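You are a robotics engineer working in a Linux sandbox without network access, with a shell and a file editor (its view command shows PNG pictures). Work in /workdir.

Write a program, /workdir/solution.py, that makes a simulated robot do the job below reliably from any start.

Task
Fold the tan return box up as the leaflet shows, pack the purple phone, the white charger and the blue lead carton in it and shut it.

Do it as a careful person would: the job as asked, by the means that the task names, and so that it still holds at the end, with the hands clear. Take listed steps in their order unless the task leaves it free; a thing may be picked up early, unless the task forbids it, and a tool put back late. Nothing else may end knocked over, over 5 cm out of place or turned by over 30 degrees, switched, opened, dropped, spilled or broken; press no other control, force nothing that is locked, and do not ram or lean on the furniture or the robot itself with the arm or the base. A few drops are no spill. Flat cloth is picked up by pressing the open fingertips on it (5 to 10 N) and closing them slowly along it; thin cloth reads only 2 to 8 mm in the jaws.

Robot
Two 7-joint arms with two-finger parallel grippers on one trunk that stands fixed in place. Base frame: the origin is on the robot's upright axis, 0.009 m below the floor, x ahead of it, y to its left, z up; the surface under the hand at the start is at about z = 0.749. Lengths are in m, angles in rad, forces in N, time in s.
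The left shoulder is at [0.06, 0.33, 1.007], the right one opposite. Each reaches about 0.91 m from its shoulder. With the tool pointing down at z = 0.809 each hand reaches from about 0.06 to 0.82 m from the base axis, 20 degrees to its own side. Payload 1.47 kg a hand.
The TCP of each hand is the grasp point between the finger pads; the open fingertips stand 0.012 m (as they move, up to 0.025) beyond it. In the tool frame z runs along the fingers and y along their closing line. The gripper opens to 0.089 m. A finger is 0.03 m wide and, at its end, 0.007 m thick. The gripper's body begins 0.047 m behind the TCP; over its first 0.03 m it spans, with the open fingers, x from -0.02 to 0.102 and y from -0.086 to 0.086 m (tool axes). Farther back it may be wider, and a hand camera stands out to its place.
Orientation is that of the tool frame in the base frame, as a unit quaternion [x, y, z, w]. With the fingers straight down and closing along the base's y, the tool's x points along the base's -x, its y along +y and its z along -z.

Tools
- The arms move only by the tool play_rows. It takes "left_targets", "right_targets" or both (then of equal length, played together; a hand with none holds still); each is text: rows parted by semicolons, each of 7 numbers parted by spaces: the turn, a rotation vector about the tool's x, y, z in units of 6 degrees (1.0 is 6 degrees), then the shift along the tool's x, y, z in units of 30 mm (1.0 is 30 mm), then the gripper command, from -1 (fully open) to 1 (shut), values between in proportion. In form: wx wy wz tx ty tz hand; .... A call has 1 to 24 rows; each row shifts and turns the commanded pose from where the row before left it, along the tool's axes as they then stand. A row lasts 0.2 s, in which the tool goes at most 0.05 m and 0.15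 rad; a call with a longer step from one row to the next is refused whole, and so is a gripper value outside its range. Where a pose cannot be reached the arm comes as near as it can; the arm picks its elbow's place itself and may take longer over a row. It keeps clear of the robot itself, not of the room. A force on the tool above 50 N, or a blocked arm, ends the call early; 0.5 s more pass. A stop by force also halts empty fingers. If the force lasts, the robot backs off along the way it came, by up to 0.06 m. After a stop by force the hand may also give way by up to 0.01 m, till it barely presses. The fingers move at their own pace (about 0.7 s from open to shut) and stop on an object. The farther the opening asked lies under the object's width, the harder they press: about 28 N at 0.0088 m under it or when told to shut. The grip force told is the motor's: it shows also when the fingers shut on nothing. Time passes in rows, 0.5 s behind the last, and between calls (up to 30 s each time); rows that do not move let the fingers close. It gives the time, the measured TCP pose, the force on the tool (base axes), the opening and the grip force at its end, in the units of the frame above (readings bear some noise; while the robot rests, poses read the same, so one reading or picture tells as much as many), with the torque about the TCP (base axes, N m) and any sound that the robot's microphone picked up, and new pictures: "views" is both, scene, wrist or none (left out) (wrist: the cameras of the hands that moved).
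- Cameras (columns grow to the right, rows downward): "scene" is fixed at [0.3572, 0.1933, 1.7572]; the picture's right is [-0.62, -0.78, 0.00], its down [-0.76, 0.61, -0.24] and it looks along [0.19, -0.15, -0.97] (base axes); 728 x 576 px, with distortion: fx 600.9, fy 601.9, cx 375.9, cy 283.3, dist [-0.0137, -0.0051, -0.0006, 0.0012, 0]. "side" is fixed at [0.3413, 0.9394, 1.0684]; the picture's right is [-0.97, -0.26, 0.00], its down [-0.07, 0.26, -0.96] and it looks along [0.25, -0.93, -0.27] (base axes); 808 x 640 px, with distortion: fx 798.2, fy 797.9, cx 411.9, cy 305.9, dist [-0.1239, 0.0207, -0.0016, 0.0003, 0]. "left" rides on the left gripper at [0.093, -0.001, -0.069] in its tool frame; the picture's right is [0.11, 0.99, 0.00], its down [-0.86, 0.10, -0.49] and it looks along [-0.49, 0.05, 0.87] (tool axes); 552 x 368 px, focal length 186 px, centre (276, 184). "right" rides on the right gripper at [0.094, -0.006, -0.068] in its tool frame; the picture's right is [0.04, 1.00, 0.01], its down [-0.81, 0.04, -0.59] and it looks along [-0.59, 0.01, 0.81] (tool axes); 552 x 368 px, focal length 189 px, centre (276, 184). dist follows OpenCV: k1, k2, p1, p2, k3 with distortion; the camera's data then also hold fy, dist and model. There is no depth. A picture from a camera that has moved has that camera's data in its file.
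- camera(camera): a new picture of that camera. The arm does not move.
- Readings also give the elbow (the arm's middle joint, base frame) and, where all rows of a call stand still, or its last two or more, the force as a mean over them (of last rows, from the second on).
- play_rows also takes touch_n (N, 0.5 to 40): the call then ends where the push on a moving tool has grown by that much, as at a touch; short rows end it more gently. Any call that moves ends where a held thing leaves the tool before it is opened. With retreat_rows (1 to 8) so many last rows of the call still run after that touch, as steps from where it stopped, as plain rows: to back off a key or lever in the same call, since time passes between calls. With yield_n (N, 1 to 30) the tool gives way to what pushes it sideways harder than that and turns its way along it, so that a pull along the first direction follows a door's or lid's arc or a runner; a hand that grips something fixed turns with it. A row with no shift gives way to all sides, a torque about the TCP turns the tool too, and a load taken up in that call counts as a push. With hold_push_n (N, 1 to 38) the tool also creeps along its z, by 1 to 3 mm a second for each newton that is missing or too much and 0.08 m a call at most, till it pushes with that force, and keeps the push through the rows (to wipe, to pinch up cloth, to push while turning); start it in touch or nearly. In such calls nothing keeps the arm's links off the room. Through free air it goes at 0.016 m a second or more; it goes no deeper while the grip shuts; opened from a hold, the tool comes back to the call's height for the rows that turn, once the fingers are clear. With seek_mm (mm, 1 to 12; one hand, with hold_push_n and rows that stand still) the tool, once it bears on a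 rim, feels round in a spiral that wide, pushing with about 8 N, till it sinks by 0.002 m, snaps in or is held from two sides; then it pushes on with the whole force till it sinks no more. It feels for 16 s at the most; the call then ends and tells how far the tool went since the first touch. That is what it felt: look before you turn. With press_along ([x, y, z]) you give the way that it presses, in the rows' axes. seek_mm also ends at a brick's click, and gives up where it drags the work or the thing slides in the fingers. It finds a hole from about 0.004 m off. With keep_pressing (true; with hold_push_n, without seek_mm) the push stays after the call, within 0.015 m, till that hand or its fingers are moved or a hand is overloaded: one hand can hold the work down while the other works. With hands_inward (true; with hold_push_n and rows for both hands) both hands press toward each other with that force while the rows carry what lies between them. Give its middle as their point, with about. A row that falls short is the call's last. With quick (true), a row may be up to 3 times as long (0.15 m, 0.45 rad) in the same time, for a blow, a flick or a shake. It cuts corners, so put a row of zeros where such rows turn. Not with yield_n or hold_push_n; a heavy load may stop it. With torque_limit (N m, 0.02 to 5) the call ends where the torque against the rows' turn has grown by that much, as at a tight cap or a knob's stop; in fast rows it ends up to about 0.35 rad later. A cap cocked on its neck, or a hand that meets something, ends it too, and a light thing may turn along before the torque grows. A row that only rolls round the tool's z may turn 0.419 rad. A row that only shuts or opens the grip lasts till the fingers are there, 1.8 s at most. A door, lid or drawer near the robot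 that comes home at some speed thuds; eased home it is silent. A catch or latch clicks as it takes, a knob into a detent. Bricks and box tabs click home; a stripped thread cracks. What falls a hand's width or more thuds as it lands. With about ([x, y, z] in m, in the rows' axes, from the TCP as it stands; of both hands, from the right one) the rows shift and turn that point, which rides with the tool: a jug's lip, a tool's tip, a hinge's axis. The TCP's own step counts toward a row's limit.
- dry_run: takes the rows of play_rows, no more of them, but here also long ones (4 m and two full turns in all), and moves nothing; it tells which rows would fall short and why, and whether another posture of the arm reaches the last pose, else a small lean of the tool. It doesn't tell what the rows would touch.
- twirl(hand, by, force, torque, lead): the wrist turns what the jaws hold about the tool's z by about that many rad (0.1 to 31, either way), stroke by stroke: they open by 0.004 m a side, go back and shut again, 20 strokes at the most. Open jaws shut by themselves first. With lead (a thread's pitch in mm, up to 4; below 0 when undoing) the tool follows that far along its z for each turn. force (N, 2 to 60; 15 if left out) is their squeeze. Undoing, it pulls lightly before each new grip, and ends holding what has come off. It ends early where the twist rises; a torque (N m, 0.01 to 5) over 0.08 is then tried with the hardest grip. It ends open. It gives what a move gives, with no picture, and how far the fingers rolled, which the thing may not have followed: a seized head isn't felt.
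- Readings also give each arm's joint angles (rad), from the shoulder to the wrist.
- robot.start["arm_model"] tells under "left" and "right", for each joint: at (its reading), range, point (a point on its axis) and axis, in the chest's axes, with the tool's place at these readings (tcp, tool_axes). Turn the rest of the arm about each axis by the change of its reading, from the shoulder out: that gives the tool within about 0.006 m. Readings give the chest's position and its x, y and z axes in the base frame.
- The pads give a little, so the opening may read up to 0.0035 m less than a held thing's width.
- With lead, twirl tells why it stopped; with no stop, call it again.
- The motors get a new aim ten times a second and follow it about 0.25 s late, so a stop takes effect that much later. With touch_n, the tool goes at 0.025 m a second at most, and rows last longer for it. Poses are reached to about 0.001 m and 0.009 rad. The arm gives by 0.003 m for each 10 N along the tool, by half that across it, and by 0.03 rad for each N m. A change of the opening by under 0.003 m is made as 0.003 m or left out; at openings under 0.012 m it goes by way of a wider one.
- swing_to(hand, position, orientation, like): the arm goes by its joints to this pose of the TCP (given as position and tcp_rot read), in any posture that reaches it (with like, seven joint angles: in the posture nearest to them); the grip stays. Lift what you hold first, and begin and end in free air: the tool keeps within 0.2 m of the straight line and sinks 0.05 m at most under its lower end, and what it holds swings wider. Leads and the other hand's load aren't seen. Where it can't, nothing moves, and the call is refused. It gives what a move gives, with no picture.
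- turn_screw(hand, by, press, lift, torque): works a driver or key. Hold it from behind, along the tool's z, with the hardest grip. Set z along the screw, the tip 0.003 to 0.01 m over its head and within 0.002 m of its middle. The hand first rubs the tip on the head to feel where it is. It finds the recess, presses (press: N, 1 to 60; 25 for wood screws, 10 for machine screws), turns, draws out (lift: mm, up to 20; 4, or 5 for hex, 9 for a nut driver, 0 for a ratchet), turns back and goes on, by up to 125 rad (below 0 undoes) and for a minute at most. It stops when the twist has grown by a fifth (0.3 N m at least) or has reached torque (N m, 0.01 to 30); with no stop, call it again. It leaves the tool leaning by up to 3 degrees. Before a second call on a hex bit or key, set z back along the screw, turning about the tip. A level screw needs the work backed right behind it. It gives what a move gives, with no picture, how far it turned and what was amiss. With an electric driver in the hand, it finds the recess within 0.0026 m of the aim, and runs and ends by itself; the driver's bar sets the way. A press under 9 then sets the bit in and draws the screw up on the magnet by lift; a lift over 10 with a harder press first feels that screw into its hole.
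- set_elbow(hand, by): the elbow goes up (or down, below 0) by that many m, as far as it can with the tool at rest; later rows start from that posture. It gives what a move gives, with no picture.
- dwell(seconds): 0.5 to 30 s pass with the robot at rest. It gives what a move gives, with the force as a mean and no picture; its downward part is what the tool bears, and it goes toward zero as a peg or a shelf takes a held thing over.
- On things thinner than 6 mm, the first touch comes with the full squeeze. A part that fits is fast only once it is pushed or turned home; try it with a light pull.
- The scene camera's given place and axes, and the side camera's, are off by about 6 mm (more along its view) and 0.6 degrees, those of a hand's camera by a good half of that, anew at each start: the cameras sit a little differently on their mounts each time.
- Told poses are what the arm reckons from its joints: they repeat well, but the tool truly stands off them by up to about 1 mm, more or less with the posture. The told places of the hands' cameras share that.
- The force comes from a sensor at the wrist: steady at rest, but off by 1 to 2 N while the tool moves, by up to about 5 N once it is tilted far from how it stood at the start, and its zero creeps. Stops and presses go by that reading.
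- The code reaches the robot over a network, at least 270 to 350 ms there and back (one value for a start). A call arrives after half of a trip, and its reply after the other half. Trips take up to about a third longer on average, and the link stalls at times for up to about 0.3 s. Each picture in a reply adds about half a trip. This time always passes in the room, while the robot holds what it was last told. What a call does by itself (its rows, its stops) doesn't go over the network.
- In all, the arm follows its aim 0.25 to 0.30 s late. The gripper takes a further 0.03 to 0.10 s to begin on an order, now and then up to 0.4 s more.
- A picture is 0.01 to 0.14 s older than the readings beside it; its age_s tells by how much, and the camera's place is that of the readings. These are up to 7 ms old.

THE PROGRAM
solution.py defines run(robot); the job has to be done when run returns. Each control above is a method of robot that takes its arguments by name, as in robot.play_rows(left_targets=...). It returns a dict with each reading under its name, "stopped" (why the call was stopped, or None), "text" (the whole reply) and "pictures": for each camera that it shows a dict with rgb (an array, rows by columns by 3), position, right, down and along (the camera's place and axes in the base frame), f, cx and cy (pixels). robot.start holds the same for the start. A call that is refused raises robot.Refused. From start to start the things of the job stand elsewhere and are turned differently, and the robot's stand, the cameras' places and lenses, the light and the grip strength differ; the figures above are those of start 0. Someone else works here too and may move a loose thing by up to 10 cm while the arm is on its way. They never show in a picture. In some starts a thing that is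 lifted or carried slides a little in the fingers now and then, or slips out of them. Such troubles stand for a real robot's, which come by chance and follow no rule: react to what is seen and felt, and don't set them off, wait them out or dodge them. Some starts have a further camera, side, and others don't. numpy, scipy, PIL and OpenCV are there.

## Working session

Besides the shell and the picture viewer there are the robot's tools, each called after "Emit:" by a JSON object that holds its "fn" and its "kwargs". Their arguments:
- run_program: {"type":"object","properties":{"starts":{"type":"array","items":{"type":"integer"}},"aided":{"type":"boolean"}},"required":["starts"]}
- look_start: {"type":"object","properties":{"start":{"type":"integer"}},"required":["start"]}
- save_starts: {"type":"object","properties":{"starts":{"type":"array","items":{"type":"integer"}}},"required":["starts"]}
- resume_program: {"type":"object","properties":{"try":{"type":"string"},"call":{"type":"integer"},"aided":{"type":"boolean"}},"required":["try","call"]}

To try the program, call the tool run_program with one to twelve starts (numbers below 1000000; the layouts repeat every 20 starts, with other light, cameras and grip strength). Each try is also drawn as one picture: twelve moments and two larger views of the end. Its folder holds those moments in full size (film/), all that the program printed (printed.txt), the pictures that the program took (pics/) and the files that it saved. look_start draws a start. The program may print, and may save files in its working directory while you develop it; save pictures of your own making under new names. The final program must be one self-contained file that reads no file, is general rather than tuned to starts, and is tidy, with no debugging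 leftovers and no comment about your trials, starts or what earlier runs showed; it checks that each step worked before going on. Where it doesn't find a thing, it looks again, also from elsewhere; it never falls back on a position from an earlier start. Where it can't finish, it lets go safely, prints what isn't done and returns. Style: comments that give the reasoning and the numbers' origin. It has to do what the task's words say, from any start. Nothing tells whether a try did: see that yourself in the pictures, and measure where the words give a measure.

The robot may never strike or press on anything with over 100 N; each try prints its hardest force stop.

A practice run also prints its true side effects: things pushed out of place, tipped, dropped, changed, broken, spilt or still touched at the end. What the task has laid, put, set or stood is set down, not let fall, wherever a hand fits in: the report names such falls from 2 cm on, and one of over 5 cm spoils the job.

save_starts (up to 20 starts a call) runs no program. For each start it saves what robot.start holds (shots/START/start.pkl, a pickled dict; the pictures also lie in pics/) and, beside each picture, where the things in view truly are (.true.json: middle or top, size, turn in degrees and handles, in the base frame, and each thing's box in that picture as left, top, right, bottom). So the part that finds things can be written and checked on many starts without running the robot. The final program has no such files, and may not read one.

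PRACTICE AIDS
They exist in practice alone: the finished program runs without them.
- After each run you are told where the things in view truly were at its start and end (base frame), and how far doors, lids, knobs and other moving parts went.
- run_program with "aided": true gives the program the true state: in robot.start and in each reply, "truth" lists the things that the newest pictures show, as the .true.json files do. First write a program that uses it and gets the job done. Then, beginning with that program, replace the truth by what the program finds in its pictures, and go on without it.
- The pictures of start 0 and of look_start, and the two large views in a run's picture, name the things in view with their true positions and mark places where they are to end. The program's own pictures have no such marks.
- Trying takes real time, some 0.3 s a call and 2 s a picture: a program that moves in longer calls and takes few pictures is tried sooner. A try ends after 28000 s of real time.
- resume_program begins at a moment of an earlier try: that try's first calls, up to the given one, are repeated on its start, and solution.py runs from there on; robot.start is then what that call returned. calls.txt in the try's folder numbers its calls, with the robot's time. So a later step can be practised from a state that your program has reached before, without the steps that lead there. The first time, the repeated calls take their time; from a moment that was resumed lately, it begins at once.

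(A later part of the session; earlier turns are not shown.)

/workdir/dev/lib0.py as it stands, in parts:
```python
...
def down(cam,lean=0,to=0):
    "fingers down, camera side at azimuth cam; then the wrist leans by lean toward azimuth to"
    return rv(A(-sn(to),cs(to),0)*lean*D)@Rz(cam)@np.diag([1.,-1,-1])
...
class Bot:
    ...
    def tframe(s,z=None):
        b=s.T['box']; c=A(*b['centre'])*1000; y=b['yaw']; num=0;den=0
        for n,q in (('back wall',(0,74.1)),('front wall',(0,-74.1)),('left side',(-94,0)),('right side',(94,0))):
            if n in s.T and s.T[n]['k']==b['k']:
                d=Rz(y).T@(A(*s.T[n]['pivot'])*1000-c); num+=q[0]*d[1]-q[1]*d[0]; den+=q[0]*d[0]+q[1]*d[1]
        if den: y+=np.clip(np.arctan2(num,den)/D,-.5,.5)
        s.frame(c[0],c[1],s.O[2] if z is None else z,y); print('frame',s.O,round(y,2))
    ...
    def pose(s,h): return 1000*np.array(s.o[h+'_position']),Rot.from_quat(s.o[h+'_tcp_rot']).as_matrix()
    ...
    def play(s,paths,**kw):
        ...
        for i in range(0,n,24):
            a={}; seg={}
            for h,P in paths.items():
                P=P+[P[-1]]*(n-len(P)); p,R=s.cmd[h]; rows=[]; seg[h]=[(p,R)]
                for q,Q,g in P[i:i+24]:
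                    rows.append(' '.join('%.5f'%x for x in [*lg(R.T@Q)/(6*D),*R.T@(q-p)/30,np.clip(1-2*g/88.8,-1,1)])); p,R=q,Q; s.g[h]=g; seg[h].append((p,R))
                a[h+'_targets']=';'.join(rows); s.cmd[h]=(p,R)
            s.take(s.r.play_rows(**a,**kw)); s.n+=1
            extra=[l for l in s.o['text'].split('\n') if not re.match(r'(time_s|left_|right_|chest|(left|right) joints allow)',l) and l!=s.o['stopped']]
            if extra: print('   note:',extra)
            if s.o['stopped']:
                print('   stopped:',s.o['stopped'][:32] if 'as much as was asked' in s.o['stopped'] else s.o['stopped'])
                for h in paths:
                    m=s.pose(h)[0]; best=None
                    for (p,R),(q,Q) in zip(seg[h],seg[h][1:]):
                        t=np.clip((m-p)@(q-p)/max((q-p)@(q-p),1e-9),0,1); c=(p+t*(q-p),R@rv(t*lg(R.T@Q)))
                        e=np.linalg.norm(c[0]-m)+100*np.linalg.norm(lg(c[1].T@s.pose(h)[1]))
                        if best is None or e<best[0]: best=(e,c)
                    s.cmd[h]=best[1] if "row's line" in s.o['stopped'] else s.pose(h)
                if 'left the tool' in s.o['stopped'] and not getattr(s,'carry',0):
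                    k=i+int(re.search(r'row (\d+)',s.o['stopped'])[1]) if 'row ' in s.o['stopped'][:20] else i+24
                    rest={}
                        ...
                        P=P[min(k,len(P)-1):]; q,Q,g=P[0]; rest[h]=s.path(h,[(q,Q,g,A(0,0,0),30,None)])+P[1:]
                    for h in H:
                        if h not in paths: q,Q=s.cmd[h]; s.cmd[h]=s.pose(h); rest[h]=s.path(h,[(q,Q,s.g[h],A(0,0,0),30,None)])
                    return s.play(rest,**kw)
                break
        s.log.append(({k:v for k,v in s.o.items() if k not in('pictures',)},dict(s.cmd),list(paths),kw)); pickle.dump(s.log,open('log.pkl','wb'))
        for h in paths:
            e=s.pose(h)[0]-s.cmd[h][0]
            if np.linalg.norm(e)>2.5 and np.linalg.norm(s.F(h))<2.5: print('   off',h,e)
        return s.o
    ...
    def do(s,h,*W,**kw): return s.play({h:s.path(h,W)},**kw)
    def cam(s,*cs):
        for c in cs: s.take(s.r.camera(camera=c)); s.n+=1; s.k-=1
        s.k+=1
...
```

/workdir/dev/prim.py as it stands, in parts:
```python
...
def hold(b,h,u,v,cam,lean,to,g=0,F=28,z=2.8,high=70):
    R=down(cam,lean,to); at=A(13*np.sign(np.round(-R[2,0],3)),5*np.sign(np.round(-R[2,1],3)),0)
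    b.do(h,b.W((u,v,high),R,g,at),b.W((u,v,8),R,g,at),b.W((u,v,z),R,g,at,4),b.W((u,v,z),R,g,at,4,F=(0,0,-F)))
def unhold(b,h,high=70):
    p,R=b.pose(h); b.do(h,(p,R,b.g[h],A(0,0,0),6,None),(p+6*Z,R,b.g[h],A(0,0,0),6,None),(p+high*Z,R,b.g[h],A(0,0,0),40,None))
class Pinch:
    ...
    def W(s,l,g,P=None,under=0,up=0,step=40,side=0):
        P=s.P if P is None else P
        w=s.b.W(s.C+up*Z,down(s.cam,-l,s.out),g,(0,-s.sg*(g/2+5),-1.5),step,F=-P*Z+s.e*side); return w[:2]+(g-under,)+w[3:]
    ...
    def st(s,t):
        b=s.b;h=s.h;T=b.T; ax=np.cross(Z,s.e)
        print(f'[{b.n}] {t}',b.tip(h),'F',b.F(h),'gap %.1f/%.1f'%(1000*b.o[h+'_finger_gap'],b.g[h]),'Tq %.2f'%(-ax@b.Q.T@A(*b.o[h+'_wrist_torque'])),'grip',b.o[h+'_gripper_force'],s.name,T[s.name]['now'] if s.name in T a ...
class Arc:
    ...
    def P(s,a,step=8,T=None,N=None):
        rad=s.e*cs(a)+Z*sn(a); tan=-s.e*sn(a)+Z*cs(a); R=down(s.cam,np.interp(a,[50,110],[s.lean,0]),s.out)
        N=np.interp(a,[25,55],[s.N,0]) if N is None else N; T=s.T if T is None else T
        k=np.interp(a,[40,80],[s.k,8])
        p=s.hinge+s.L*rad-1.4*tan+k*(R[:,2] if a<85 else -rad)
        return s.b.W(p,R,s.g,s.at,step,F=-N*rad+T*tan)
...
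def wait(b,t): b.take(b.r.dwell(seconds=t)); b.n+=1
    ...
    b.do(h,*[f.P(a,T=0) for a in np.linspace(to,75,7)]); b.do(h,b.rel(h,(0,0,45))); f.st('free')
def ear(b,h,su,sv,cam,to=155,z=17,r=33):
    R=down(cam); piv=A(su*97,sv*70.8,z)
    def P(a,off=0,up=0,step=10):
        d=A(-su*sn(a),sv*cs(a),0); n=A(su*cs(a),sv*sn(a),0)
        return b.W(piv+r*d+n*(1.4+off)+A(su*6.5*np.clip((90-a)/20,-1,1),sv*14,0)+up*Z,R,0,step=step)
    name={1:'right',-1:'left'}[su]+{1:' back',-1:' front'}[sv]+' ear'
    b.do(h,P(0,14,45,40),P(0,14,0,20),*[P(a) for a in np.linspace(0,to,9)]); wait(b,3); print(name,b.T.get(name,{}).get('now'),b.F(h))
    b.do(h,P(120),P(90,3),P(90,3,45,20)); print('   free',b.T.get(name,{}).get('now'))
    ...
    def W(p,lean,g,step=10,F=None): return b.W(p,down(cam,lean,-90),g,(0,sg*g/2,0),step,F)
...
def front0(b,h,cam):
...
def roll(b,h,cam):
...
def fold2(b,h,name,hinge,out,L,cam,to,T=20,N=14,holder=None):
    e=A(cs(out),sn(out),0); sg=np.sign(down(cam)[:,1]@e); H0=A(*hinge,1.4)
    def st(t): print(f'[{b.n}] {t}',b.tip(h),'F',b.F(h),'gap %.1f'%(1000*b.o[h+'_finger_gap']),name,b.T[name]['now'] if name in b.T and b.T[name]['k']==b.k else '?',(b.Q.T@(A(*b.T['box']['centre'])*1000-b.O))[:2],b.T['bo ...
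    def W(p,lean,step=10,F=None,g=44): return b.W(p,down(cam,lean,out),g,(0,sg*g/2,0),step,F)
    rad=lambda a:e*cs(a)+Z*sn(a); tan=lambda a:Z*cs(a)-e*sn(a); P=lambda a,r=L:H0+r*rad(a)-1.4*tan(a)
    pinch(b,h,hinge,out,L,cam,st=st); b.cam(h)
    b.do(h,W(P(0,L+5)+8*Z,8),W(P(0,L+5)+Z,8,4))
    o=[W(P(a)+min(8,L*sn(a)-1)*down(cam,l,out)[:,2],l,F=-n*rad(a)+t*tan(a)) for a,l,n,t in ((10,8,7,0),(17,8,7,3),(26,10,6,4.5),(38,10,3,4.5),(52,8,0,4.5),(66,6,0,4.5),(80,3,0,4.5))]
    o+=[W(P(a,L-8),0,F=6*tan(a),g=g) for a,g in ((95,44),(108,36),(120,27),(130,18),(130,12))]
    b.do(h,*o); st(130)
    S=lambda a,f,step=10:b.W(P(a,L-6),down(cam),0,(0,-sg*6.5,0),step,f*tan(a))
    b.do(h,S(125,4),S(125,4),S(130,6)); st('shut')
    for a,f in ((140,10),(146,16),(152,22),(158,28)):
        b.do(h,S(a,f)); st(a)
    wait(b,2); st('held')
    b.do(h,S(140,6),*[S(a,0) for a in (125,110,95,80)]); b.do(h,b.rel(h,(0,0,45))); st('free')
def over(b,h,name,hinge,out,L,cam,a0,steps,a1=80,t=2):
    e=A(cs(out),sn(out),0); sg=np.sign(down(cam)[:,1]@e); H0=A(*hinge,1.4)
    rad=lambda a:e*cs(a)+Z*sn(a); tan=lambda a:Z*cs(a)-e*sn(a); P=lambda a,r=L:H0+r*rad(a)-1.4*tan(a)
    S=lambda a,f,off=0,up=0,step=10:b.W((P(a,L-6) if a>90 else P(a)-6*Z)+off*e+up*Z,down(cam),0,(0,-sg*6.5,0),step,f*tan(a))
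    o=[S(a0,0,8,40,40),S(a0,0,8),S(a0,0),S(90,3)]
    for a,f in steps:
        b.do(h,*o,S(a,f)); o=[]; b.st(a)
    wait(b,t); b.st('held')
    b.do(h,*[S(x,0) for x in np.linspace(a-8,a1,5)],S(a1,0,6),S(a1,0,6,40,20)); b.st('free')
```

Emit:
{"fn": "resume_program", "kwargs": {"try": "031_start0", "call": 13, "aided": true}}

```text
start 0: the program ran to its end; ended at 56 s after 14 calls; force stops 0; side effects: return box is still touched; picture: runs/033_start0/film.png
truly, at the start (base frame, m): tan return box middle [0.558, 0.165, 0.751], turned 2.0 degrees; purple phone middle [0.631, -0.121, 0.784], turned 4.0 degrees; tan return box inside top [0.558, 0.166, 0.752], turned 2.0 degrees; white charger middle [0.559, -0.155, 0.766], turned 148.0 degrees; blue lead carton middle [0.484, -0.155, 0.765], turned 112.0 degrees; tan return box back wall middle [0.555, 0.258, 0.751], turned to -0.0 degrees (shut 90.0, open 0.0); tan return box right back ear middle [0.668, 0.26, 0.751], turned to 0.0 degrees (shut 90.0, open 0.0); tan return box lid middle [0.553, 0.346, 0.751], turned to 0.0 degrees (shut 90.0, open 0.0); tan return box right lid wing middle [0.656, 0.351, 0.751], turned to 0.0 degrees (shut 90.0, open 0.0); tan return box right side middle [0.671, 0.168, 0.751], turned to 0.0 degrees (shut 90.0, open 0.0); tan return box left back ear middle [0.443, 0.254, 0.751], turned to 0.0 degrees (shut 90.0, open 0.0); red job board middle [0.564, -0.139, 0.762], turned -74.0 degrees; tan return box left lid wing middle [0.449, 0.345, 0.751], turned to 0.0 degrees (shut 90.0, open 0.0); tan return box lid flap middle [0.55, 0.429, 0.751], turned to 0.0 degrees (shut 90.0, open 0.0); tan return box left side middle [0.445, 0.161, 0.751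], turned to 0.0 degrees (shut 90.0, open 0.0); tan return box front wall middle [0.561, 0.071, 0.751], turned to -0.0 degrees (shut 90.0, open 0.0)
truly, at the end (base frame, m): tan return box middle [0.56, 0.165, 0.751], turned 1.0 degrees; purple phone middle [0.631, -0.121, 0.784], turned 4.0 degrees; tan return box inside top [0.56, 0.167, 0.752], turned 1.0 degrees; white charger middle [0.559, -0.155, 0.766], turned 148.0 degrees; blue lead carton middle [0.484, -0.155, 0.765], turned 112.0 degrees; tan return box front wall middle [0.562, 0.072, 0.751], turned to 0.0 degrees (shut 90.0, open 0.0); tan return box wall top middle [0.563, 0.05, 0.751], turned to -0.0 degrees (shut 90.0, open 0.0); tan return box left side middle [0.467, 0.163, 0.77], turned to 93.3 degrees (shut 90.0, open 0.0); tan return box inner wall middle [0.563, 0.028, 0.751], turned to -0.0 degrees (shut 90.0, open 0.0); tan return box left back ear middle [0.45, 0.25, 0.77], turned to -41.9 degrees (shut 90.0, open 0.0); tan return box left front ear middle [0.453, 0.074, 0.77], turned to -41.9 degrees (shut 90.0, open 0.0); tan return box right front ear middle [0.675, 0.074, 0.751], turned to 0.0 degrees (shut 90.0, open 0.0); tan return box right side middle [0.673, 0.168, 0.751], turned to 0.0 degrees (shut 90.0, open 0.0); tan return box back wall middle [0.557, 0.259, 0.751], turned to 0.0 degrees (shut 90.0, open 0.0); tan return box left lid wing middle [0.452, 0.347, 0.751], turned to 0.0 degrees (shut 90.0, open 0.0); tan return box right back ear middle [0.67, 0.261, 0.751], turned to 0.0 degrees (shut 90.0, open 0.0)
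truly, parts that move: tan return box back wall turns from 90 (shut) to 0 (open) degrees: -0 at the start, -0 to -0 on the way, 0 at the end; tan return box right back ear turns from 90 (shut) to 0 (open) degrees: 0 at the start, 0 to 0 on the way, 0 at the end; tan return box lid turns from 90 (shut) to 0 (open) degrees: 0 at the start, 0 to 0 on the way, -0 at the end; tan return box right lid wing turns from 90 (shut) to 0 (open) degrees: 0 at the start, 0 to 0 on the way, 0 at the end; tan return box right side turns from 90 (shut) to 0 (open) degrees: 0 at the start, 0 to 0 on the way, 0 at the end; tan return box left back ear turns from 90 (shut) to 0 (open) degrees: 0 at the start, -78.3 to 0 on the way, -41.9 at the end; tan return box left lid wing turns from 90 (shut) to 0 (open) degrees: 0 at the start, 0 to 0 on the way, 0 at the end; tan return box lid flap turns from 90 (shut) to 0 (open) degrees: 0 at the start, 0 to 0 on the way, 0 at the end
frame [559. 165. 749.] 1.5
[1]  t=34.5 l:[-68.   30.4  26.3] F[-1.4  0.1  4. ] g12.5 r:[  0.2 -40.8   3.7] F[-2.6 -1.9 26.2] g0.0 LS=128 | box [0. 0. 2.] 1.0 0 
[4] free t=39.8 l:[-100.5   30.2   54.7] F[ 0.1 -0.  -0.5] g20.5 r:[  0.3 -40.7   3.7] F[-2.6 -1.7 26.5] g0.0 LS=71 | box [0. 0. 2.] 1.0 0 
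[5] 110 t=42.9 l:[-89.   30.2  30.3] F[-2.5 -0.1  0. ] g0.0 r:[  0.4 -40.7   3.7] F[-3.1 -2.4 27. ] g0.0 LS=111 | box [0. 0. 2.] 1.0 0 
[6] 128 t=44.1 l:[-80.3  30.4  25.8] F[-2.4  0.2  2.3] g0.0 r:[  0.4 -40.7   3.7] F[-2.9 -2.4 27.1] g0.0 LS=129 | box [0. 0. 2.] 1.0 0 
[7] 138 t=45.2 l:[-76.6  30.3  22.7] F[-4.5  0.2  5.6] g0.0 r:[  0.4 -40.7   3.7] F[-2.5 -2.  26.6] g0.0 LBE=-3 LFE=-3 LS=136 | box [0. 0. 2.] 1.0 0 
[8] 146 t=46.2 l:[-74.3  30.6  20.3] F[-6.4  0.7 10.3] g0.0 r:[  0.4 -40.6   3.7] F[-1.5 -1.2 25.6] g0.0 LBE=-13 LFE=-13 LS=141 | box [0. 0. 2.] 1.0 0 
[9] 152 t=47.4 l:[-72.6  30.1  18.1] F[-7.7  1.4 15.4] g0.0 r:[  0.4 -40.6   3.7] F[-1.8 -1.6 26.1] g0.0 LBE=-26 LFE=-26 LS=146 | box [ 1. -0.  2.] 1.0 0 
[10] 158 t=48.5 l:[-70.8  30.3  15.6] F[-6.6  1.9 18.1] g0.0 r:[  0.5 -40.6   3.7] F[-2.  -1.6 26.3] g0.0 LBE=-46 LFE=-46 LS=152 | box [ 1. -0.  2.] 1.0 0 
[11] 164 t=49.6 l:[-69.1  30.4  11.7] F[-5.2  1.5 19.4] g0.0 r:[  0.5 -40.6   3.7] F[-1.8 -1.6 26.3] g0.0 LBE=-76 LFE=-76 LS=160 | box [ 1. -0.  2.] 1.0 0 
[12] held t=52.4 l:[-69.   30.4  11.7] F[-4.9  1.4 19.2] g0.0 r:[  0.6 -40.6   3.7] F[-1.6 -1.6 25.9] g0.0 LBE=-78 LFE=-78 LS=160 | box [ 1. -0.  2.] 1.0 0 
[13] free t=55.2 l:[-110.1   29.2   71.6] F[ 0.2 -0.3 -0.4] g0.0 r:[  0.6 -40.6   3.7] F[-2.7 -2.4 27.1] g0.0 LBE=-42 LFE=-42 LS=93 | box [ 1. -0.  2.] 1.0 0
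```

```bash
cd /workdir && python3 - <<'EOF'
s=open('dev/prim.py').read()
i=s.index("    o+=[W(P(a,L-8),0,F=6*tan(a),g=g)"); j=s.index("def over(")
s=s[:i]+"""    o+=[W(P(a,L-8),0,F=5*tan(a)) for a in np.arange(95,to+1,(to-95)/np.ceil((to-95)/15))]
    b.do(h,*o); wait(b,1); st(to)
    b.do(h,*[W(P(a,L-8),0) for a in np.linspace(to-10,to*.45,6)],W(P(to*.45,L-8)+30*Z,0,20)); st('free')
"""+s[j:]
s=s.replace("b.do(h,P(0,14,45,40),P(0,14,0,20),*[P(a) for a in np.linspace(0,to,9)]); wait(b,3)","b.do(h,P(0,46,45,40),P(0,46,0,20),*[P(a) for a in np.linspace(0,to,9)]); wait(b,2.5)")
open('dev/prim.py','w').write(s)
EOF
cat > dev/e2.py <<'EOF'
def run(robot):
    b=Bot(robot); b.cam('side'); b.tframe(749); W=b.W; b.st()
    unhold(b,'right',10); hold(b,'right',0,-45,0,35,-90,F=36,high=10)
    fold2(b,'left','right side',(94,30),0,38,450,120,holder='right')
    over(b,'left','right side',(94,30),0,38,450,55,((110,5),(138,8),(160,15)),88)
    b.cam('side'); b.tframe()
    ear(b,'left',1,1,90); ear(b,'left',-1,1,90); b.st()
    unhold(b,'right'); hold(b,'right',40,-145,-90,35,-90,g=40,F=15); b.cam('side')
    ear(b,'left',-1,-1,90); b.do('left',W((0,20,80),down(90)))
    unhold(b,'right',20); hold(b,'right',-40,-145,-90,35,-90,g=40,F=15,high=20)
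    ear(b,'left',1,-1,90); b.st()
    for s,n in((1,'right side'),(-1,'left side')): over(b,'left',n,(94*s,20),90-90*s,38,450,75,((92,3),),85)
    b.do('left',W((0,100,120),down(90))); unhold(b,'right'); b.cam('side'); b.st()
EOF
cat dev/lib0.py dev/prim.py dev/e2.py > solution.py; tail -2 runs/033_start0/calls.txt
```

```text
26 55.2 s play_rows
27 55.5 s camera
```

Emit:
{"fn": "resume_program", "kwargs": {"try": "033_start0", "call": 26, "aided": true}}

```text
start 0: the program ran to its end; ended at 185 s after 52 calls; force stops 1, the hardest at 54 N; side effects: none; picture: runs/034_start0/film.png
truly, at the start (base frame, m): tan return box middle [0.558, 0.165, 0.751], turned 2.0 degrees; purple phone middle [0.631, -0.121, 0.784], turned 4.0 degrees; tan return box inside top [0.558, 0.166, 0.752], turned 2.0 degrees; white charger middle [0.559, -0.155, 0.766], turned 148.0 degrees; blue lead carton middle [0.484, -0.155, 0.765], turned 112.0 degrees; tan return box back wall middle [0.555, 0.258, 0.751], turned to -0.0 degrees (shut 90.0, open 0.0); tan return box right back ear middle [0.668, 0.26, 0.751], turned to 0.0 degrees (shut 90.0, open 0.0); tan return box lid middle [0.553, 0.346, 0.751], turned to 0.0 degrees (shut 90.0, open 0.0); tan return box right lid wing middle [0.656, 0.351, 0.751], turned to 0.0 degrees (shut 90.0, open 0.0); tan return box right side middle [0.671, 0.168, 0.751], turned to 0.0 degrees (shut 90.0, open 0.0); tan return box left back ear middle [0.443, 0.254, 0.751], turned to 0.0 degrees (shut 90.0, open 0.0); red job board middle [0.564, -0.139, 0.762], turned -74.0 degrees; tan return box left lid wing middle [0.449, 0.345, 0.751], turned to 0.0 degrees (shut 90.0, open 0.0); tan return box lid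 flap middle [0.55, 0.429, 0.751], turned to 0.0 degrees (shut 90.0, open 0.0); tan return box left side middle [0.445, 0.161, 0.751], turned to 0.0 degrees (shut 90.0, open 0.0); tan return box front wall middle [0.561, 0.071, 0.751], turned to -0.0 degrees (shut 90.0, open 0.0)
truly, at the end (base frame, m): tan return box middle [0.534, 0.157, 0.751], turned 10.0 degrees; purple phone middle [0.631, -0.121, 0.784], turned 4.0 degrees; tan return box inside top [0.534, 0.158, 0.752], turned 10.0 degrees; white charger middle [0.559, -0.155, 0.766], turned 148.0 degrees; blue lead carton middle [0.484, -0.155, 0.765], turned 112.0 degrees; tan return box inner wall middle [0.558, 0.021, 0.751], turned to 0.2 degrees (shut 90.0, open 0.0); tan return box wall top middle [0.555, 0.043, 0.751], turned to -0.2 degrees (shut 90.0, open 0.0); tan return box left front ear middle [0.478, 0.077, 0.768], turned to 94.9 degrees (shut 90.0, open 0.0); tan return box front wall middle [0.551, 0.065, 0.751], turned to 0.0 degrees (shut 90.0, open 0.0); tan return box back wall middle [0.518, 0.248, 0.751], turned to -0.3 degrees (shut 90.0, open 0.0); tan return box lid middle [0.503, 0.335, 0.751], turned to 0.3 degrees (shut 90.0, open 0.0); tan return box left back ear middle [0.414, 0.223, 0.771], turned to -41.8 degrees (shut 90.0, open 0.0); tan return box left side middle [0.443, 0.14, 0.77], turned to 95.0 degrees (shut 90.0, open 0.0); tan return box right back ear middle [0.627, 0.267, 0.76], turned to -1.3 degrees (shut 90.0, open 0.0); tan return box right front ear middle [0.644, 0.098, 0.78], turned to 73.7 degrees (shut 90.0, open 0.0); red job board middle [0.564, -0.139, 0.762], turned -74.0 degrees
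truly, parts that move: tan return box back wall turns from 90 (shut) to 0 (open) degrees: -0 at the start, -0.4 to 0.1 on the way, -0.3 at the end; tan return box right back ear turns from 90 (shut) to 0 (open) degrees: 0 at the start, -1.4 to 0 on the way, -1.3 at the end; tan return box lid turns from 90 (shut) to 0 (open) degrees: 0 at the start, 0 to 0.3 on the way, 0.3 at the end; tan return box right lid wing turns from 90 (shut) to 0 (open) degrees: 0 at the start, 0 to 0 on the way, 0 at the end; tan return box right side turns from 90 (shut) to 0 (open) degrees: 0 at the start, 0 to 71.3 on the way, 32 at the end; tan return box left back ear turns from 90 (shut) to 0 (open) degrees: 0 at the start, -78.3 to 0 on the way, -41.8 at the end; tan return box left lid wing turns from 90 (shut) to 0 (open) degrees: 0 at the start, 0 to 0 on the way, 0 at the end; tan return box lid flap turns from 90 (shut) to 0 (open) degrees: 0 at the start, 0 to 0 on the way, 0 at the end
he hardest at 54 N']
left front ear 163.9 [ 1.  -0.1 -0.1]
   note: ['stops so far: 1, the hardest at 54 N']
   free 93.9
   note: ['stops so far: 1, the hardest at 54 N']
   note: ['stops so far: 1, the hardest at 54 N']
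   stopped: stopped in row 5 (right hand): the held thing left the tool; the commanded pose is now the measured one
   note: ['stops so far: 1, the hardest at 54 N']
   note: ['stops so far: 1, the hardest at 54 N']
   note: ['stops so far: 1, the hardest at 54 N']
   note: ['stops so far: 1, the hardest at 54 N']
right front ear 130.6 [-0.3 -0.3 -0.4]
   note: ['stops so far: 1, the hardest at 54 N']
   free 73.8
[42]  t=161.9 l:[ 62.7 -88.9  61.9] F[ 0.2 -0.1 -0.3] g0.0 r:[ -40.2 -134.3   10.9] F[-1.3  0.4 20.2] g41.3 LBE=-42 LFE=94 LS=83 RBE=-1 RFE=74 RS=32 | box [-4.6 -4.4  2. ] 11.0 0 
   note: ['stops so far: 1, the hardest at 54 N']
[43] 92 t=165.1 l:[98.2 19.9 32.9] F[ 0.1 -0.3 -0.3] g0.0 r:[ -40.2 -134.3   10.9] F[-1.5  0.3 20.3] g41.3 LFE=94 LS=83 RBE=-1 RFE=74 RS=32 | box [-4.6 -4.4  2. ] 11.0 0 
[44] held t=168.0 l:[98.2 20.  32.9] F[ 0.3 -0.  -0.2] g0.0 r:[ -40.2 -134.3   10.9] F[-1.5  0.3 20.6] g41.3 LFE=94 LS=83 RBE=-1 RFE=74 RS=32 | box [-4.6 -4.4  2. ] 11.0 0 
   note: ['stops so far: 1, the hardest at 54 N']
[45] free t=170.4 l:[110.2  20.1  72.6] F[ 0.3 -0.1 -0.5] g0.0 r:[ -40.2 -134.3   10.9] F[-1.2  0.5 19.9] g41.3 LFE=94 LS=83 RBE=-1 RFE=74 RS=32 | box [-4.6 -4.4  2. ] 11.0 0 
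   note: ['stops so far: 1, the hardest at 54 N']
[46] 92 t=174.3 l:[-102.    20.7   33. ] F[-3.2  1.1 -0.5] g0.0 r:[ -39.4 -134.3   11.2] F[-1.   0.4 20.1] g41.3 LBE=-42 LFE=95 LS=95 RFE=74 | box [-1.6 -4.8  2. ] 10.0 0 
[47] held t=177.1 l:[-101.5   20.7   33.2] F[-2.8  1.1 -0.6] g0.0 r:[ -39.4 -134.3   11.2] F[-0.9  0.2 19.9] g41.3 LBE=-42 LFE=95 LS=95 RFE=74 | box [-1.6 -4.8  2. ] 10.0 0 
   note: ['stops so far: 1, the hardest at 54 N']
[48] free t=179.6 l:[-111.9   20.9   72.7] F[ 0.3  0.2 -0.3] g0.0 r:[ -39.5 -134.3   11.2] F[-0.5  0.2 19.9] g41.3 LBE=-42 LFE=95 LS=95 RFE=74 | box [-1.6 -4.8  2. ] 10.0 0 
   note: ['stops so far: 1, the hardest at 54 N']
   note: ['stops so far: 1, the hardest at 54 N']
   stopped: stopped in row 6 (right hand): the held thing left the tool; the commanded pose is now the measured one
   note: ['stops so far: 1, the hardest at 54 N']
[52]  t=184.3 l:[ -0.5 100.4 119.7] F[ 0.2 -0.  -0.4] g0.0 r:[ -40.7 -134.7   80.3] F[-0.9  0.8  0.4] g39.9 LBE=-42 LFE=95 LS=95 RBE=-1 RFE=74 | box [-1.6 -4.8  2. ] 10.0 0
```

```bash
cd /workdir && ./p | grep -v 'stops so far' | head -32; ./v - 'pics.*(side|left)' 3 .8
```

```text
runs/034_start0/
frame [560. 165. 749.] 1.5
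[1]  t=55.2 l:[-110.9   29.1   71.4] F[ 0.2 -0.3 -0.4] g0.0 r:[ -0.4 -40.6   3.7] F[-2.7 -2.4 27.1] g0.0 LBE=-42 LFE=-42 LS=93 | box [0. 0. 2.] 1.0 0 
   stopped: stopped in row 12 (right hand): the force on the tool passed its limit at 54 N (the readings are from after the stop); the commanded pose is now the measured one
[5] shut [97.6 30.8  1.6] F [1.5 0.1 9.3] gap 72.3 right side -0.0 [1.1 2. ] 1.0 H [0.3 0.5 3.7]
[6] top [98.1 30.5 10.8] F [ 3.3  1.4 24.3] gap 63.7 right side 28.7 [1.1 2. ] 1.0 H [0.7 0.6 3.6]
[7] held [98.6 30.5 10.7] F [ 3.6  0.8 23.4] gap 62.7 right side 28.5 [1.1 2. ] 1.0 H [0.3 0.7 3.8]
[8] off [97.  30.8  9.6] F [ 0.4  0.1 -0.4] gap 79.9 right side 11.9 [0.1 2. ] 1.0 H [-0.9 -0.4  4.8]
[12] 120 [57.9 31.7 26.9] F [5.  2.1 1.6] gap 44.9 right side 71.3 [-25.1  -2.3] 7.0 H [-2.5 -0.4  5.7]
[13] free [90.4 30.8 54.9] F [ 0.4 -0.  -0.4] gap 43.9 right side 37.3 [-25.1  -2.3] 7.0 H [-1.5  0.3  5. ]
[14] 110 t=85.6 l:[87.2 29.9 30.2] F[ 0.3 -0.2 -0.3] g0.0 r:[ -0.8 -40.    4.6] F[-1.8  0.   5.3] g0.0 FW=1 LBE=-42 LFE=-42 LS=93 RS=37 | box [-25.1  -2.3   2. ] 7.0 0 
[15] 138 t=86.9 l:[73.2 31.2 17.8] F[0.4 0.2 0. ] g0.0 r:[ -0.8 -40.    4.5] F[-1.6  0.4  5.2] g0.0 FW=1 LBE=-42 LFE=-42 LS=93 RS=37 | box [-25.1  -2.3   2. ] 7.0 0 
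[16] 160 t=88.2 l:[65.4 31.4  5.4] F[ 0.7 -0.   4.8] g0.0 r:[ -0.8 -40.    4.6] F[-1.9  0.2  5.2] g0.0 FW=1 LFE=-42 LS=93 RS=28 | box [-25.1  -2.3   2. ] 7.0 0 
[17] held t=91.0 l:[65.2 31.4  5. ] F[ 0.6 -0.2  4.6] g0.0 r:[ -0.8 -40.    4.6] F[-1.5  0.3  5.1] g0.0 FW=1 LFE=-42 LS=93 RS=28 | box [-25.1  -2.3   2. ] 7.0 0 
[18] free t=93.6 l:[109.   31.   73.2] F[ 0.2  0.3 -0.5] g0.0 r:[ -0.6 -39.9   4.5] F[-1.3  0.3  5.2] g0.0 FW=1 LBE=-42 LFE=-42 LS=93 RS=29 | box [-25.1  -2.3   2. ] 7.0 0 
frame [535. 162. 749.] 7.36
right back ear -1.4 [ 0.2  0.4 -0.1]
   free -1.4
left back ear -41.8 [ 0.6  0.1 -0.1]
   free -41.8
[27]  t=120.3 l:[-64.   89.1  61.8] F[ 0.4 -0.2 -0.3] g0.0 r:[ 21.2 -40.6   5.1] F[-1.2 -0.5  5.4] g0.0 FW=1 LBE=-42 LFE=-42 LS=93 RS=29 | box [-4.6 -4.4  2. ] 11.0 0 
left front ear 163.9 [ 1.  -0.1 -0.1]
   free 93.9
   stopped: stopped in row 5 (right hand): the held thing left the tool; the commanded pose is now the measured one
right front ear 130.6 [-0.3 -0.3 -0.4]
   free 73.8
[42]  t=161.9 l:[ 62.7 -88.9  61.9] F[ 0.2 -0.1 -0.3] g0.0 r:[ -40.2 -134.3   10.9] F[-1.3  0.4 20.2] g41.3 LBE=-42 LFE=94 LS=83 RBE=-1 RFE=74 RS=32 | box [-4.6 -4.4  2. ] 11.0 0 
[43] 92 t=165.1 l:[98.2 19.9 32.9] F[ 0.1 -0.3 -0.3] g0.0 r:[ -40.2 -134.3   10.9] F[-1.5  0.3 20.3] g41.3 LFE=94 LS=83 RBE=-1 RFE=74 RS=32 | box [-4.6 -4.4  2. ] 11.0 0 
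[44] held t=168.0 l:[98.2 20.  32.9] F[ 0.3 -0.  -0.2] g0.0 r:[ -40.2 -134.3   10.9] F[-1.5  0.3 20.6] g41.3 LFE=94 LS=83 RBE=-1 RFE=74 RS=32 | box [-4.6 -4.4  2. ] 11.0 0 
[45] free t=170.4 l:[110.2  20.1  72.6] F[ 0.3 -0.1 -0.5] g0.0 r:[ -40.2 -134.3   10.9] F[-1.2  0.5 19.9] g41.3 LFE=94 LS=83 RBE=-1 RFE=74 RS=32 | box [-4.6 -4.4  2. ] 11.0 0 
[46] 92 t=174.3 l:[-102.    20.7   33. ] F[-3.2  1.1 -0.5] g0.0 r:[ -39.4 -134.3   11.2] F[-1.   0.4 20.1] g41.3 LBE=-42 LFE=95 LS=95 RFE=74 | box [-1.6 -4.8  2. ] 10.0 0 
[47] held t=177.1 l:[-101.5   20.7   33.2] F[-2.8  1.1 -0.6] g0.0 r:[ -39.4 -134.3   11.2] F[-0.9  0.2 19.9] g41.3 LBE=-42 LFE=95 LS=95 RFE=74 | box [-1.6 -4.8  2. ] 10.0 0 
5 (1024, 1938, 3)
```

View /workdir/dev/a.png

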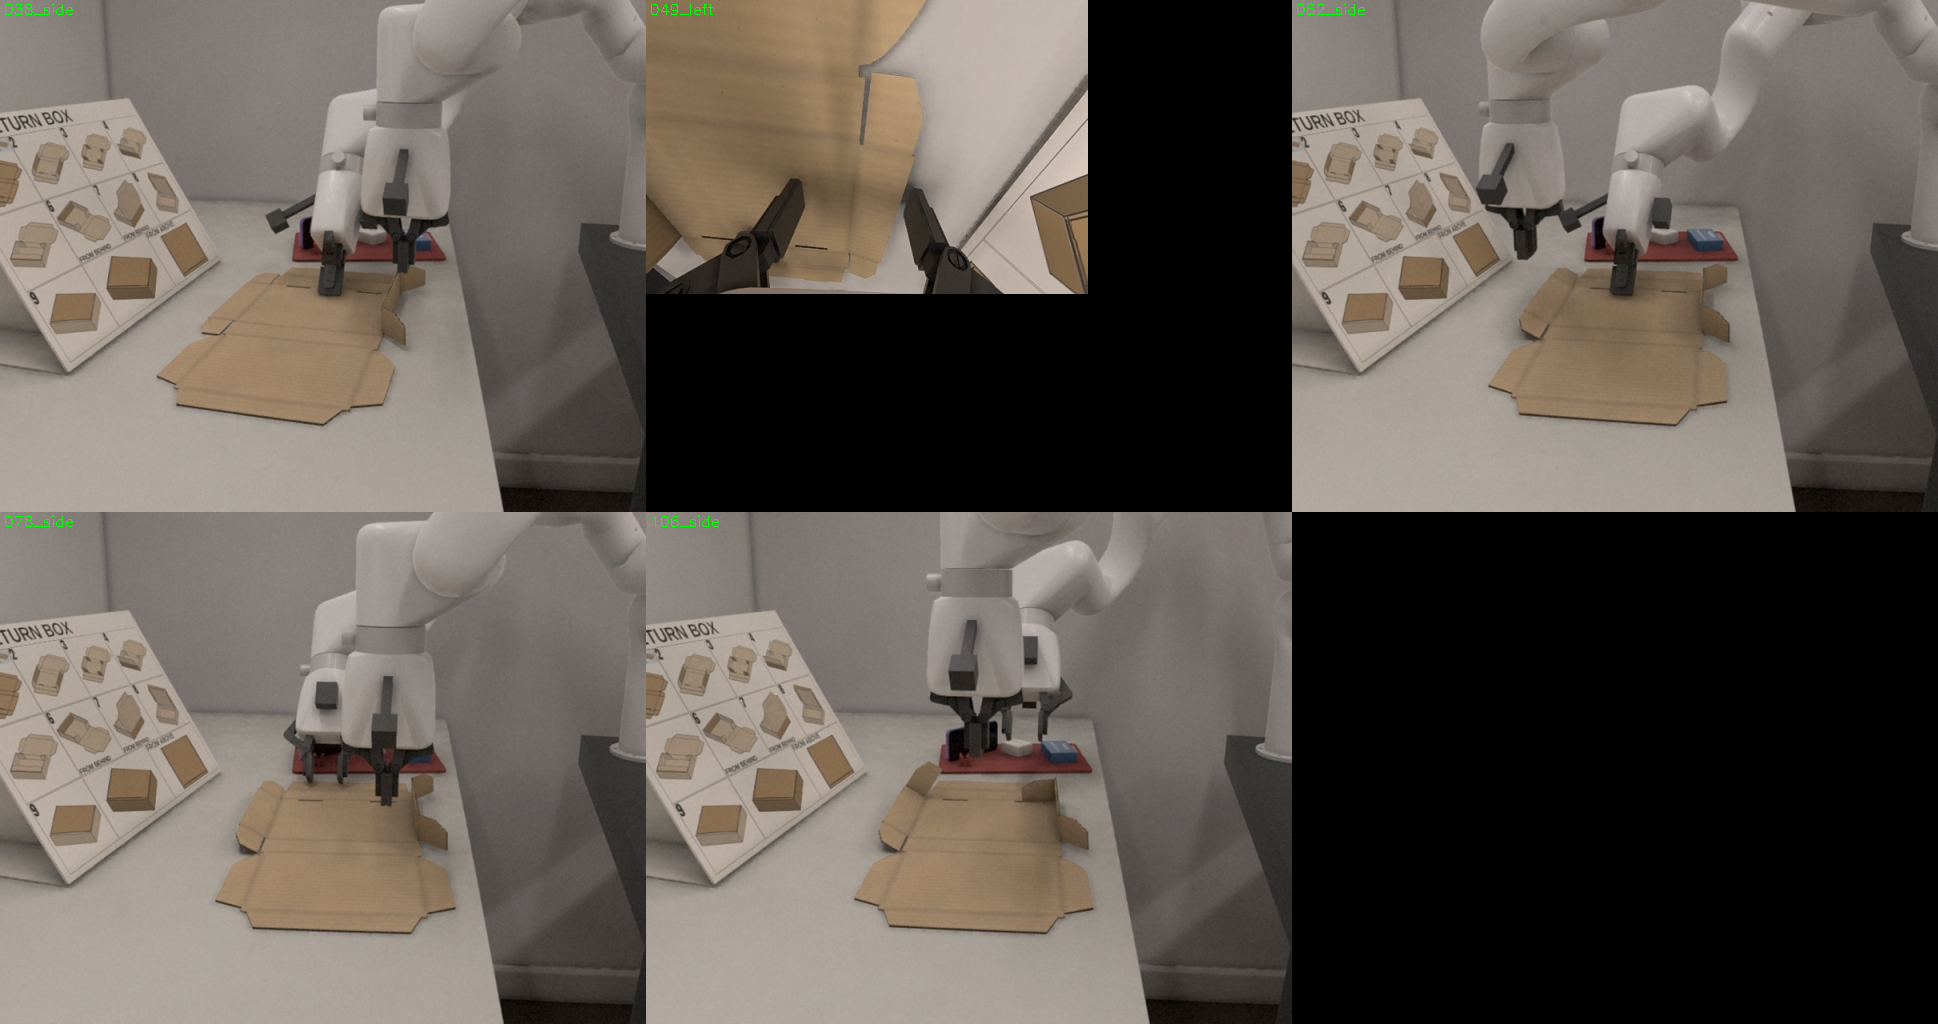

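```bash
cd /workdir && python3 - <<'EOF'
s=open('dev/lib0.py').read()
s=s.replace("print('   off',h,e)","print('   off',h,e); s.cmd[h]=s.pose(h)")
s=s.replace("joints allow)',l)","joints allow|stops so far)',l)")
s=s.replace("                for h in paths:\n                    m=s.pose(h)[0]","                assert 'passed its limit' not in s.o['stopped']\n                for h in paths:\n                    m=s.pose(h)[0]")
open('dev/lib0.py','w').write(s)
s=open('dev/e2.py').read()
s=s.replace("unhold(b,'right',10); hold(b,'right',0,-45,0,35,-90,F=36,high=10)","unhold(b,'right',40); hold(b,'right',0,-45,0,35,-90,F=36,high=10)")
open('dev/e2.py','w').write(s)
EOF
cat dev/lib0.py dev/prim.py dev/e2.py > solution.py
```

```text
(no output)
```

Emit:
{"fn": "resume_program", "kwargs": {"try": "033_start0", "call": 26, "aided": true}}

```text
start 0: the program ran to its end; ended at 190 s after 52 calls; force stops 0; side effects: none; picture: runs/035_start0/film.png
truly, at the start (base frame, m): tan return box middle [0.558, 0.165, 0.751], turned 2.0 degrees; purple phone middle [0.631, -0.121, 0.784], turned 4.0 degrees; tan return box inside top [0.558, 0.166, 0.752], turned 2.0 degrees; white charger middle [0.559, -0.155, 0.766], turned 148.0 degrees; blue lead carton middle [0.484, -0.155, 0.765], turned 112.0 degrees; tan return box back wall middle [0.555, 0.258, 0.751], turned to -0.0 degrees (shut 90.0, open 0.0); tan return box right back ear middle [0.668, 0.26, 0.751], turned to 0.0 degrees (shut 90.0, open 0.0); tan return box lid middle [0.553, 0.346, 0.751], turned to 0.0 degrees (shut 90.0, open 0.0); tan return box right lid wing middle [0.656, 0.351, 0.751], turned to 0.0 degrees (shut 90.0, open 0.0); tan return box right side middle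 [0.671, 0.168, 0.751], turned to 0.0 degrees (shut 90.0, open 0.0); tan return box left back ear middle [0.443, 0.254, 0.751], turned to 0.0 degrees (shut 90.0, open 0.0); red job board middle [0.564, -0.139, 0.762], turned -74.0 degrees; tan return box left lid wing middle [0.449, 0.345, 0.751], turned to 0.0 degrees (shut 90.0, open 0.0); tan return box lid flap middle [0.55, 0.429, 0.751], turned to 0.0 degrees (shut 90.0, open 0.0); tan return box left side middle [0.445, 0.161, 0.751], turned to 0.0 degrees (shut 90.0, open 0.0); tan return box front wall middle [0.561, 0.071, 0.751], turned to -0.0 degrees (shut 90.0, open 0.0)
truly, at the end (base frame, m): tan return box middle [0.557, 0.164, 0.751], turned 1.0 degrees; purple phone middle [0.631, -0.121, 0.784], turned 4.0 degrees; tan return box inside top [0.557, 0.166, 0.752], turned 1.0 degrees; white charger middle [0.559, -0.155, 0.766], turned 148.0 degrees; blue lead carton middle [0.484, -0.155, 0.765], turned 112.0 degrees; tan return box inner wall middle [0.56, 0.026, 0.751], turned to 0.1 degrees (shut 90.0, open 0.0); tan return box wall top middle [0.559, 0.048, 0.751], turned to -0.1 degrees (shut 90.0, open 0.0); tan return box left front ear middle [0.489, 0.093, 0.769], turned to 92.7 degrees (shut 90.0, open 0.0); tan return box front wall middle [0.559, 0.071, 0.751], turned to -0.0 degrees (shut 90.0, open 0.0); tan return box back wall middle [0.554, 0.257, 0.751], turned to -0.0 degrees (shut 90.0, open 0.0); tan return box right back ear middle [0.628, 0.237, 0.771], turned to 88.5 degrees (shut 90.0, open 0.0); tan return box left back ear middle [0.483, 0.233, 0.769], turned to 90.9 degrees (shut 90.0, open 0.0); tan return box lid middle [0.552, 0.345, 0.751], turned to 0.0 degrees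 (shut 90.0, open 0.0); tan return box left side middle [0.463, 0.162, 0.77], turned to 92.3 degrees (shut 90.0, open 0.0); tan return box right front ear middle [0.667, 0.076, 0.769], turned to -33.7 degrees (shut 90.0, open 0.0); tan return box right side middle [0.652, 0.166, 0.77], turned to 86.8 degrees (shut 90.0, open 0.0)
truly, parts that move: tan return box back wall turns from 90 (shut) to 0 (open) degrees: -0 at the start, -0.2 to -0 on the way, -0 at the end; tan return box right back ear turns from 90 (shut) to 0 (open) degrees: 0 at the start, -70.3 to 155.8 on the way, 88.5 at the end; tan return box lid turns from 90 (shut) to 0 (open) degrees: 0 at the start, 0 to 0 on the way, 0 at the end; tan return box right lid wing turns from 90 (shut) to 0 (open) degrees: 0 at the start, 0 to 0 on the way, 0 at the end; tan return box right side turns from 90 (shut) to 0 (open) degrees: 0 at the start, 0 to 158.4 on the way, 86.8 at the end; tan return box left back ear turns from 90 (shut) to 0 (open) degrees: 0 at the start, -41.9 to 159.3 on the way, 90.9 at the end; tan return box left lid wing turns from 90 (shut) to 0 (open) degrees: 0 at the start, 0 to 0 on the way, 0 at the end; tan return box lid flap turns from 90 (shut) to 0 (open) degrees: 0 at the start, 0 to 0 on the way, 0 at the end
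F[ 2.5  1.  13.8] g0.0 r:[  0.5 -41.1   3.9] F[-0.3  0.7 33.4] g0.0 LFE=-42 LS=93 RBE=-70 RFE=-70 RS=158 | box [-4.1 -1.9  2. ] 1.0 0 
[18] free t=94.8 l:[108.6  31.7  73.5] F[ 0.2  0.1 -0.8] g0.0 r:[  0.5 -41.1   3.9] F[-0.6  0.2 34.1] g0.0 LBE=-42 LFE=-42 LS=93 RBE=-34 RFE=-34 RS=87 | box [-4.1 -1.9  2. ] 1.0 0 
frame [556. 163. 749.] 1.2
right back ear 155.2 [-0.4  0.1 -0.2]
   free 88.6
left back ear 159.3 [ 0.9  0.3 -0.3]
   free 90.9
[27]  t=121.8 l:[-64.1  90.3  61.3] F[ 0.3  0.1 -0.5] g0.0 r:[  4.7 -39.6   3.8] F[-0.7 -0.4 34.1] g0.0 LBE=91 LFE=-42 LS=82 RFE=-34 RS=80 | box [0. 0. 2.] 1.0 0 
left front ear 160.8 [ 0.8 -0.3 -0.2]
   free 92.7
   stopped: stopped in row 5 (right hand): the held thing left the tool; the commanded pose is now the measured one
   note: ['left hand out of reach, approached as far as the arm can: row 6 (row 6: joint 1 at its end (1 is at the shoulder); short by 0.012 m and 0.0 rad)']
   off left [ 80.  -25.5  46. ]
right front ear -33.7 [ 0.4 -0.1 -0.2]
   free -33.7
[42]  t=167.1 l:[ 64.4 -89.2  62.6] F[ 0.4  0.3 -0.4] g0.0 r:[ -39.5 -134.2   11. ] F[-1.5  0.3 20.9] g41.3 LBE=91 LFE=93 LS=79 RBE=88 RFE=-34 RS=87 | box [1. 1. 2.] 1.0 0 
[43] 92 t=170.4 l:[101.2  20.5  33. ] F[ 3.8  1.2 -1. ] g0.0 r:[ -39.8 -134.1   10.9] F[-1.8 -0.2 21.2] g41.3 LFE=93 LS=79 RBE=88 RFE=-34 RS=93 | box [1. 1. 2.] 1.0 0 
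[44] held t=173.2 l:[101.1  20.6  33. ] F[ 3.5  1.2 -0.9] g0.0 r:[ -39.7 -134.1   10.9] F[-1.9  0.  21.1] g41.3 LFE=93 LS=79 RBE=88 RFE=-34 RS=93 | box [1. 1. 2.] 1.0 0 
[45] free t=175.7 l:[111.3  20.4  72.6] F[ 0.4  0.2 -0.6] g0.0 r:[ -39.7 -134.1   11. ] F[-1.6  0.3 20.7] g41.3 LFE=93 LS=79 RBE=88 RFE=-34 RS=87 | box [1. 1. 2.] 1.0 0 
[46] 92 t=179.4 l:[-99.8  20.2  33.4] F[-0.6  0.1 -0.7] g0.0 r:[ -39.7 -134.1   10.9] F[-1.9  0.1 20.9] g41.3 LBE=91 LFE=93 LS=92 RBE=88 RFE=-34 | box [1. 1. 2.] 1.0 0 
[47] held t=182.2 l:[-99.8  20.2  33.5] F[-0.3  0.2 -0.4] g0.0 r:[ -39.7 -134.1   10.8] F[-1.9  0.1 21.1] g41.3 LBE=91 LFE=93 LS=92 RBE=88 RFE=-34 | box [1. 1. 2.] 1.0 0 
[48] free t=184.7 l:[-111.3   20.4   73. ] F[ 0.1  0.2 -0.5] g0.0 r:[ -39.7 -134.1   10.8] F[-1.9 -0.2 21.1] g41.3 LBE=91 LFE=93 LS=92 RFE=-34 RS=87 | box [1. 1. 2.] 1.0 0 
   stopped: stopped in row 6 (right hand): the held thing left the tool; the commanded pose is now the measured one
[52]  t=189.5 l:[ -0.  100.5 119.5] F[ 0.3 -0.3 -0.2] g0.0 r:[ -40.7 -133.8   80.3] F[-0.6  0.4  0.5] g39.9 LBE=91 LFE=93 LS=92 RBE=88 RFE=-34 RS=87 | box [1. 1. 2.] 1.0 0
```

```bash
cd /workdir && python3 - <<'EOF'
s=open('dev/prim.py').read()
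s=s.replace("def ear(b,h,su,sv,cam,to=155,z=17,r=33):\n    R=down(cam);","def ear(b,h,su,sv,cam,to=155,z=17,r=33,lean=0):\n    R=down(cam,lean,215);")
open('dev/prim.py','w').write(s)
EOF
cat > dev/e2.py <<'EOF'
def run(robot):
    b=Bot(robot); b.cam('side'); b.tframe(749); W=b.W; b.st()
    hold(b,'left',0,50,360,35,90,F=36); b.st('hold')
    ear(b,'right',1,-1,-90,lean=15,z=24)
    over(b,'right','right side',(94,-45),0,38,-90,75,((92,3),),85)
    b.do('right',W((0,-130,80),down(0))); b.cam('right'); b.tframe()
    front0(b,'right',0); roll(b,'right',0)
EOF
cat dev/lib0.py dev/prim.py dev/e2.py > solution.py; tail -2 runs/035_start0/calls.txt
```

```text
77 189.5 s play_rows
78 189.8 s camera
```

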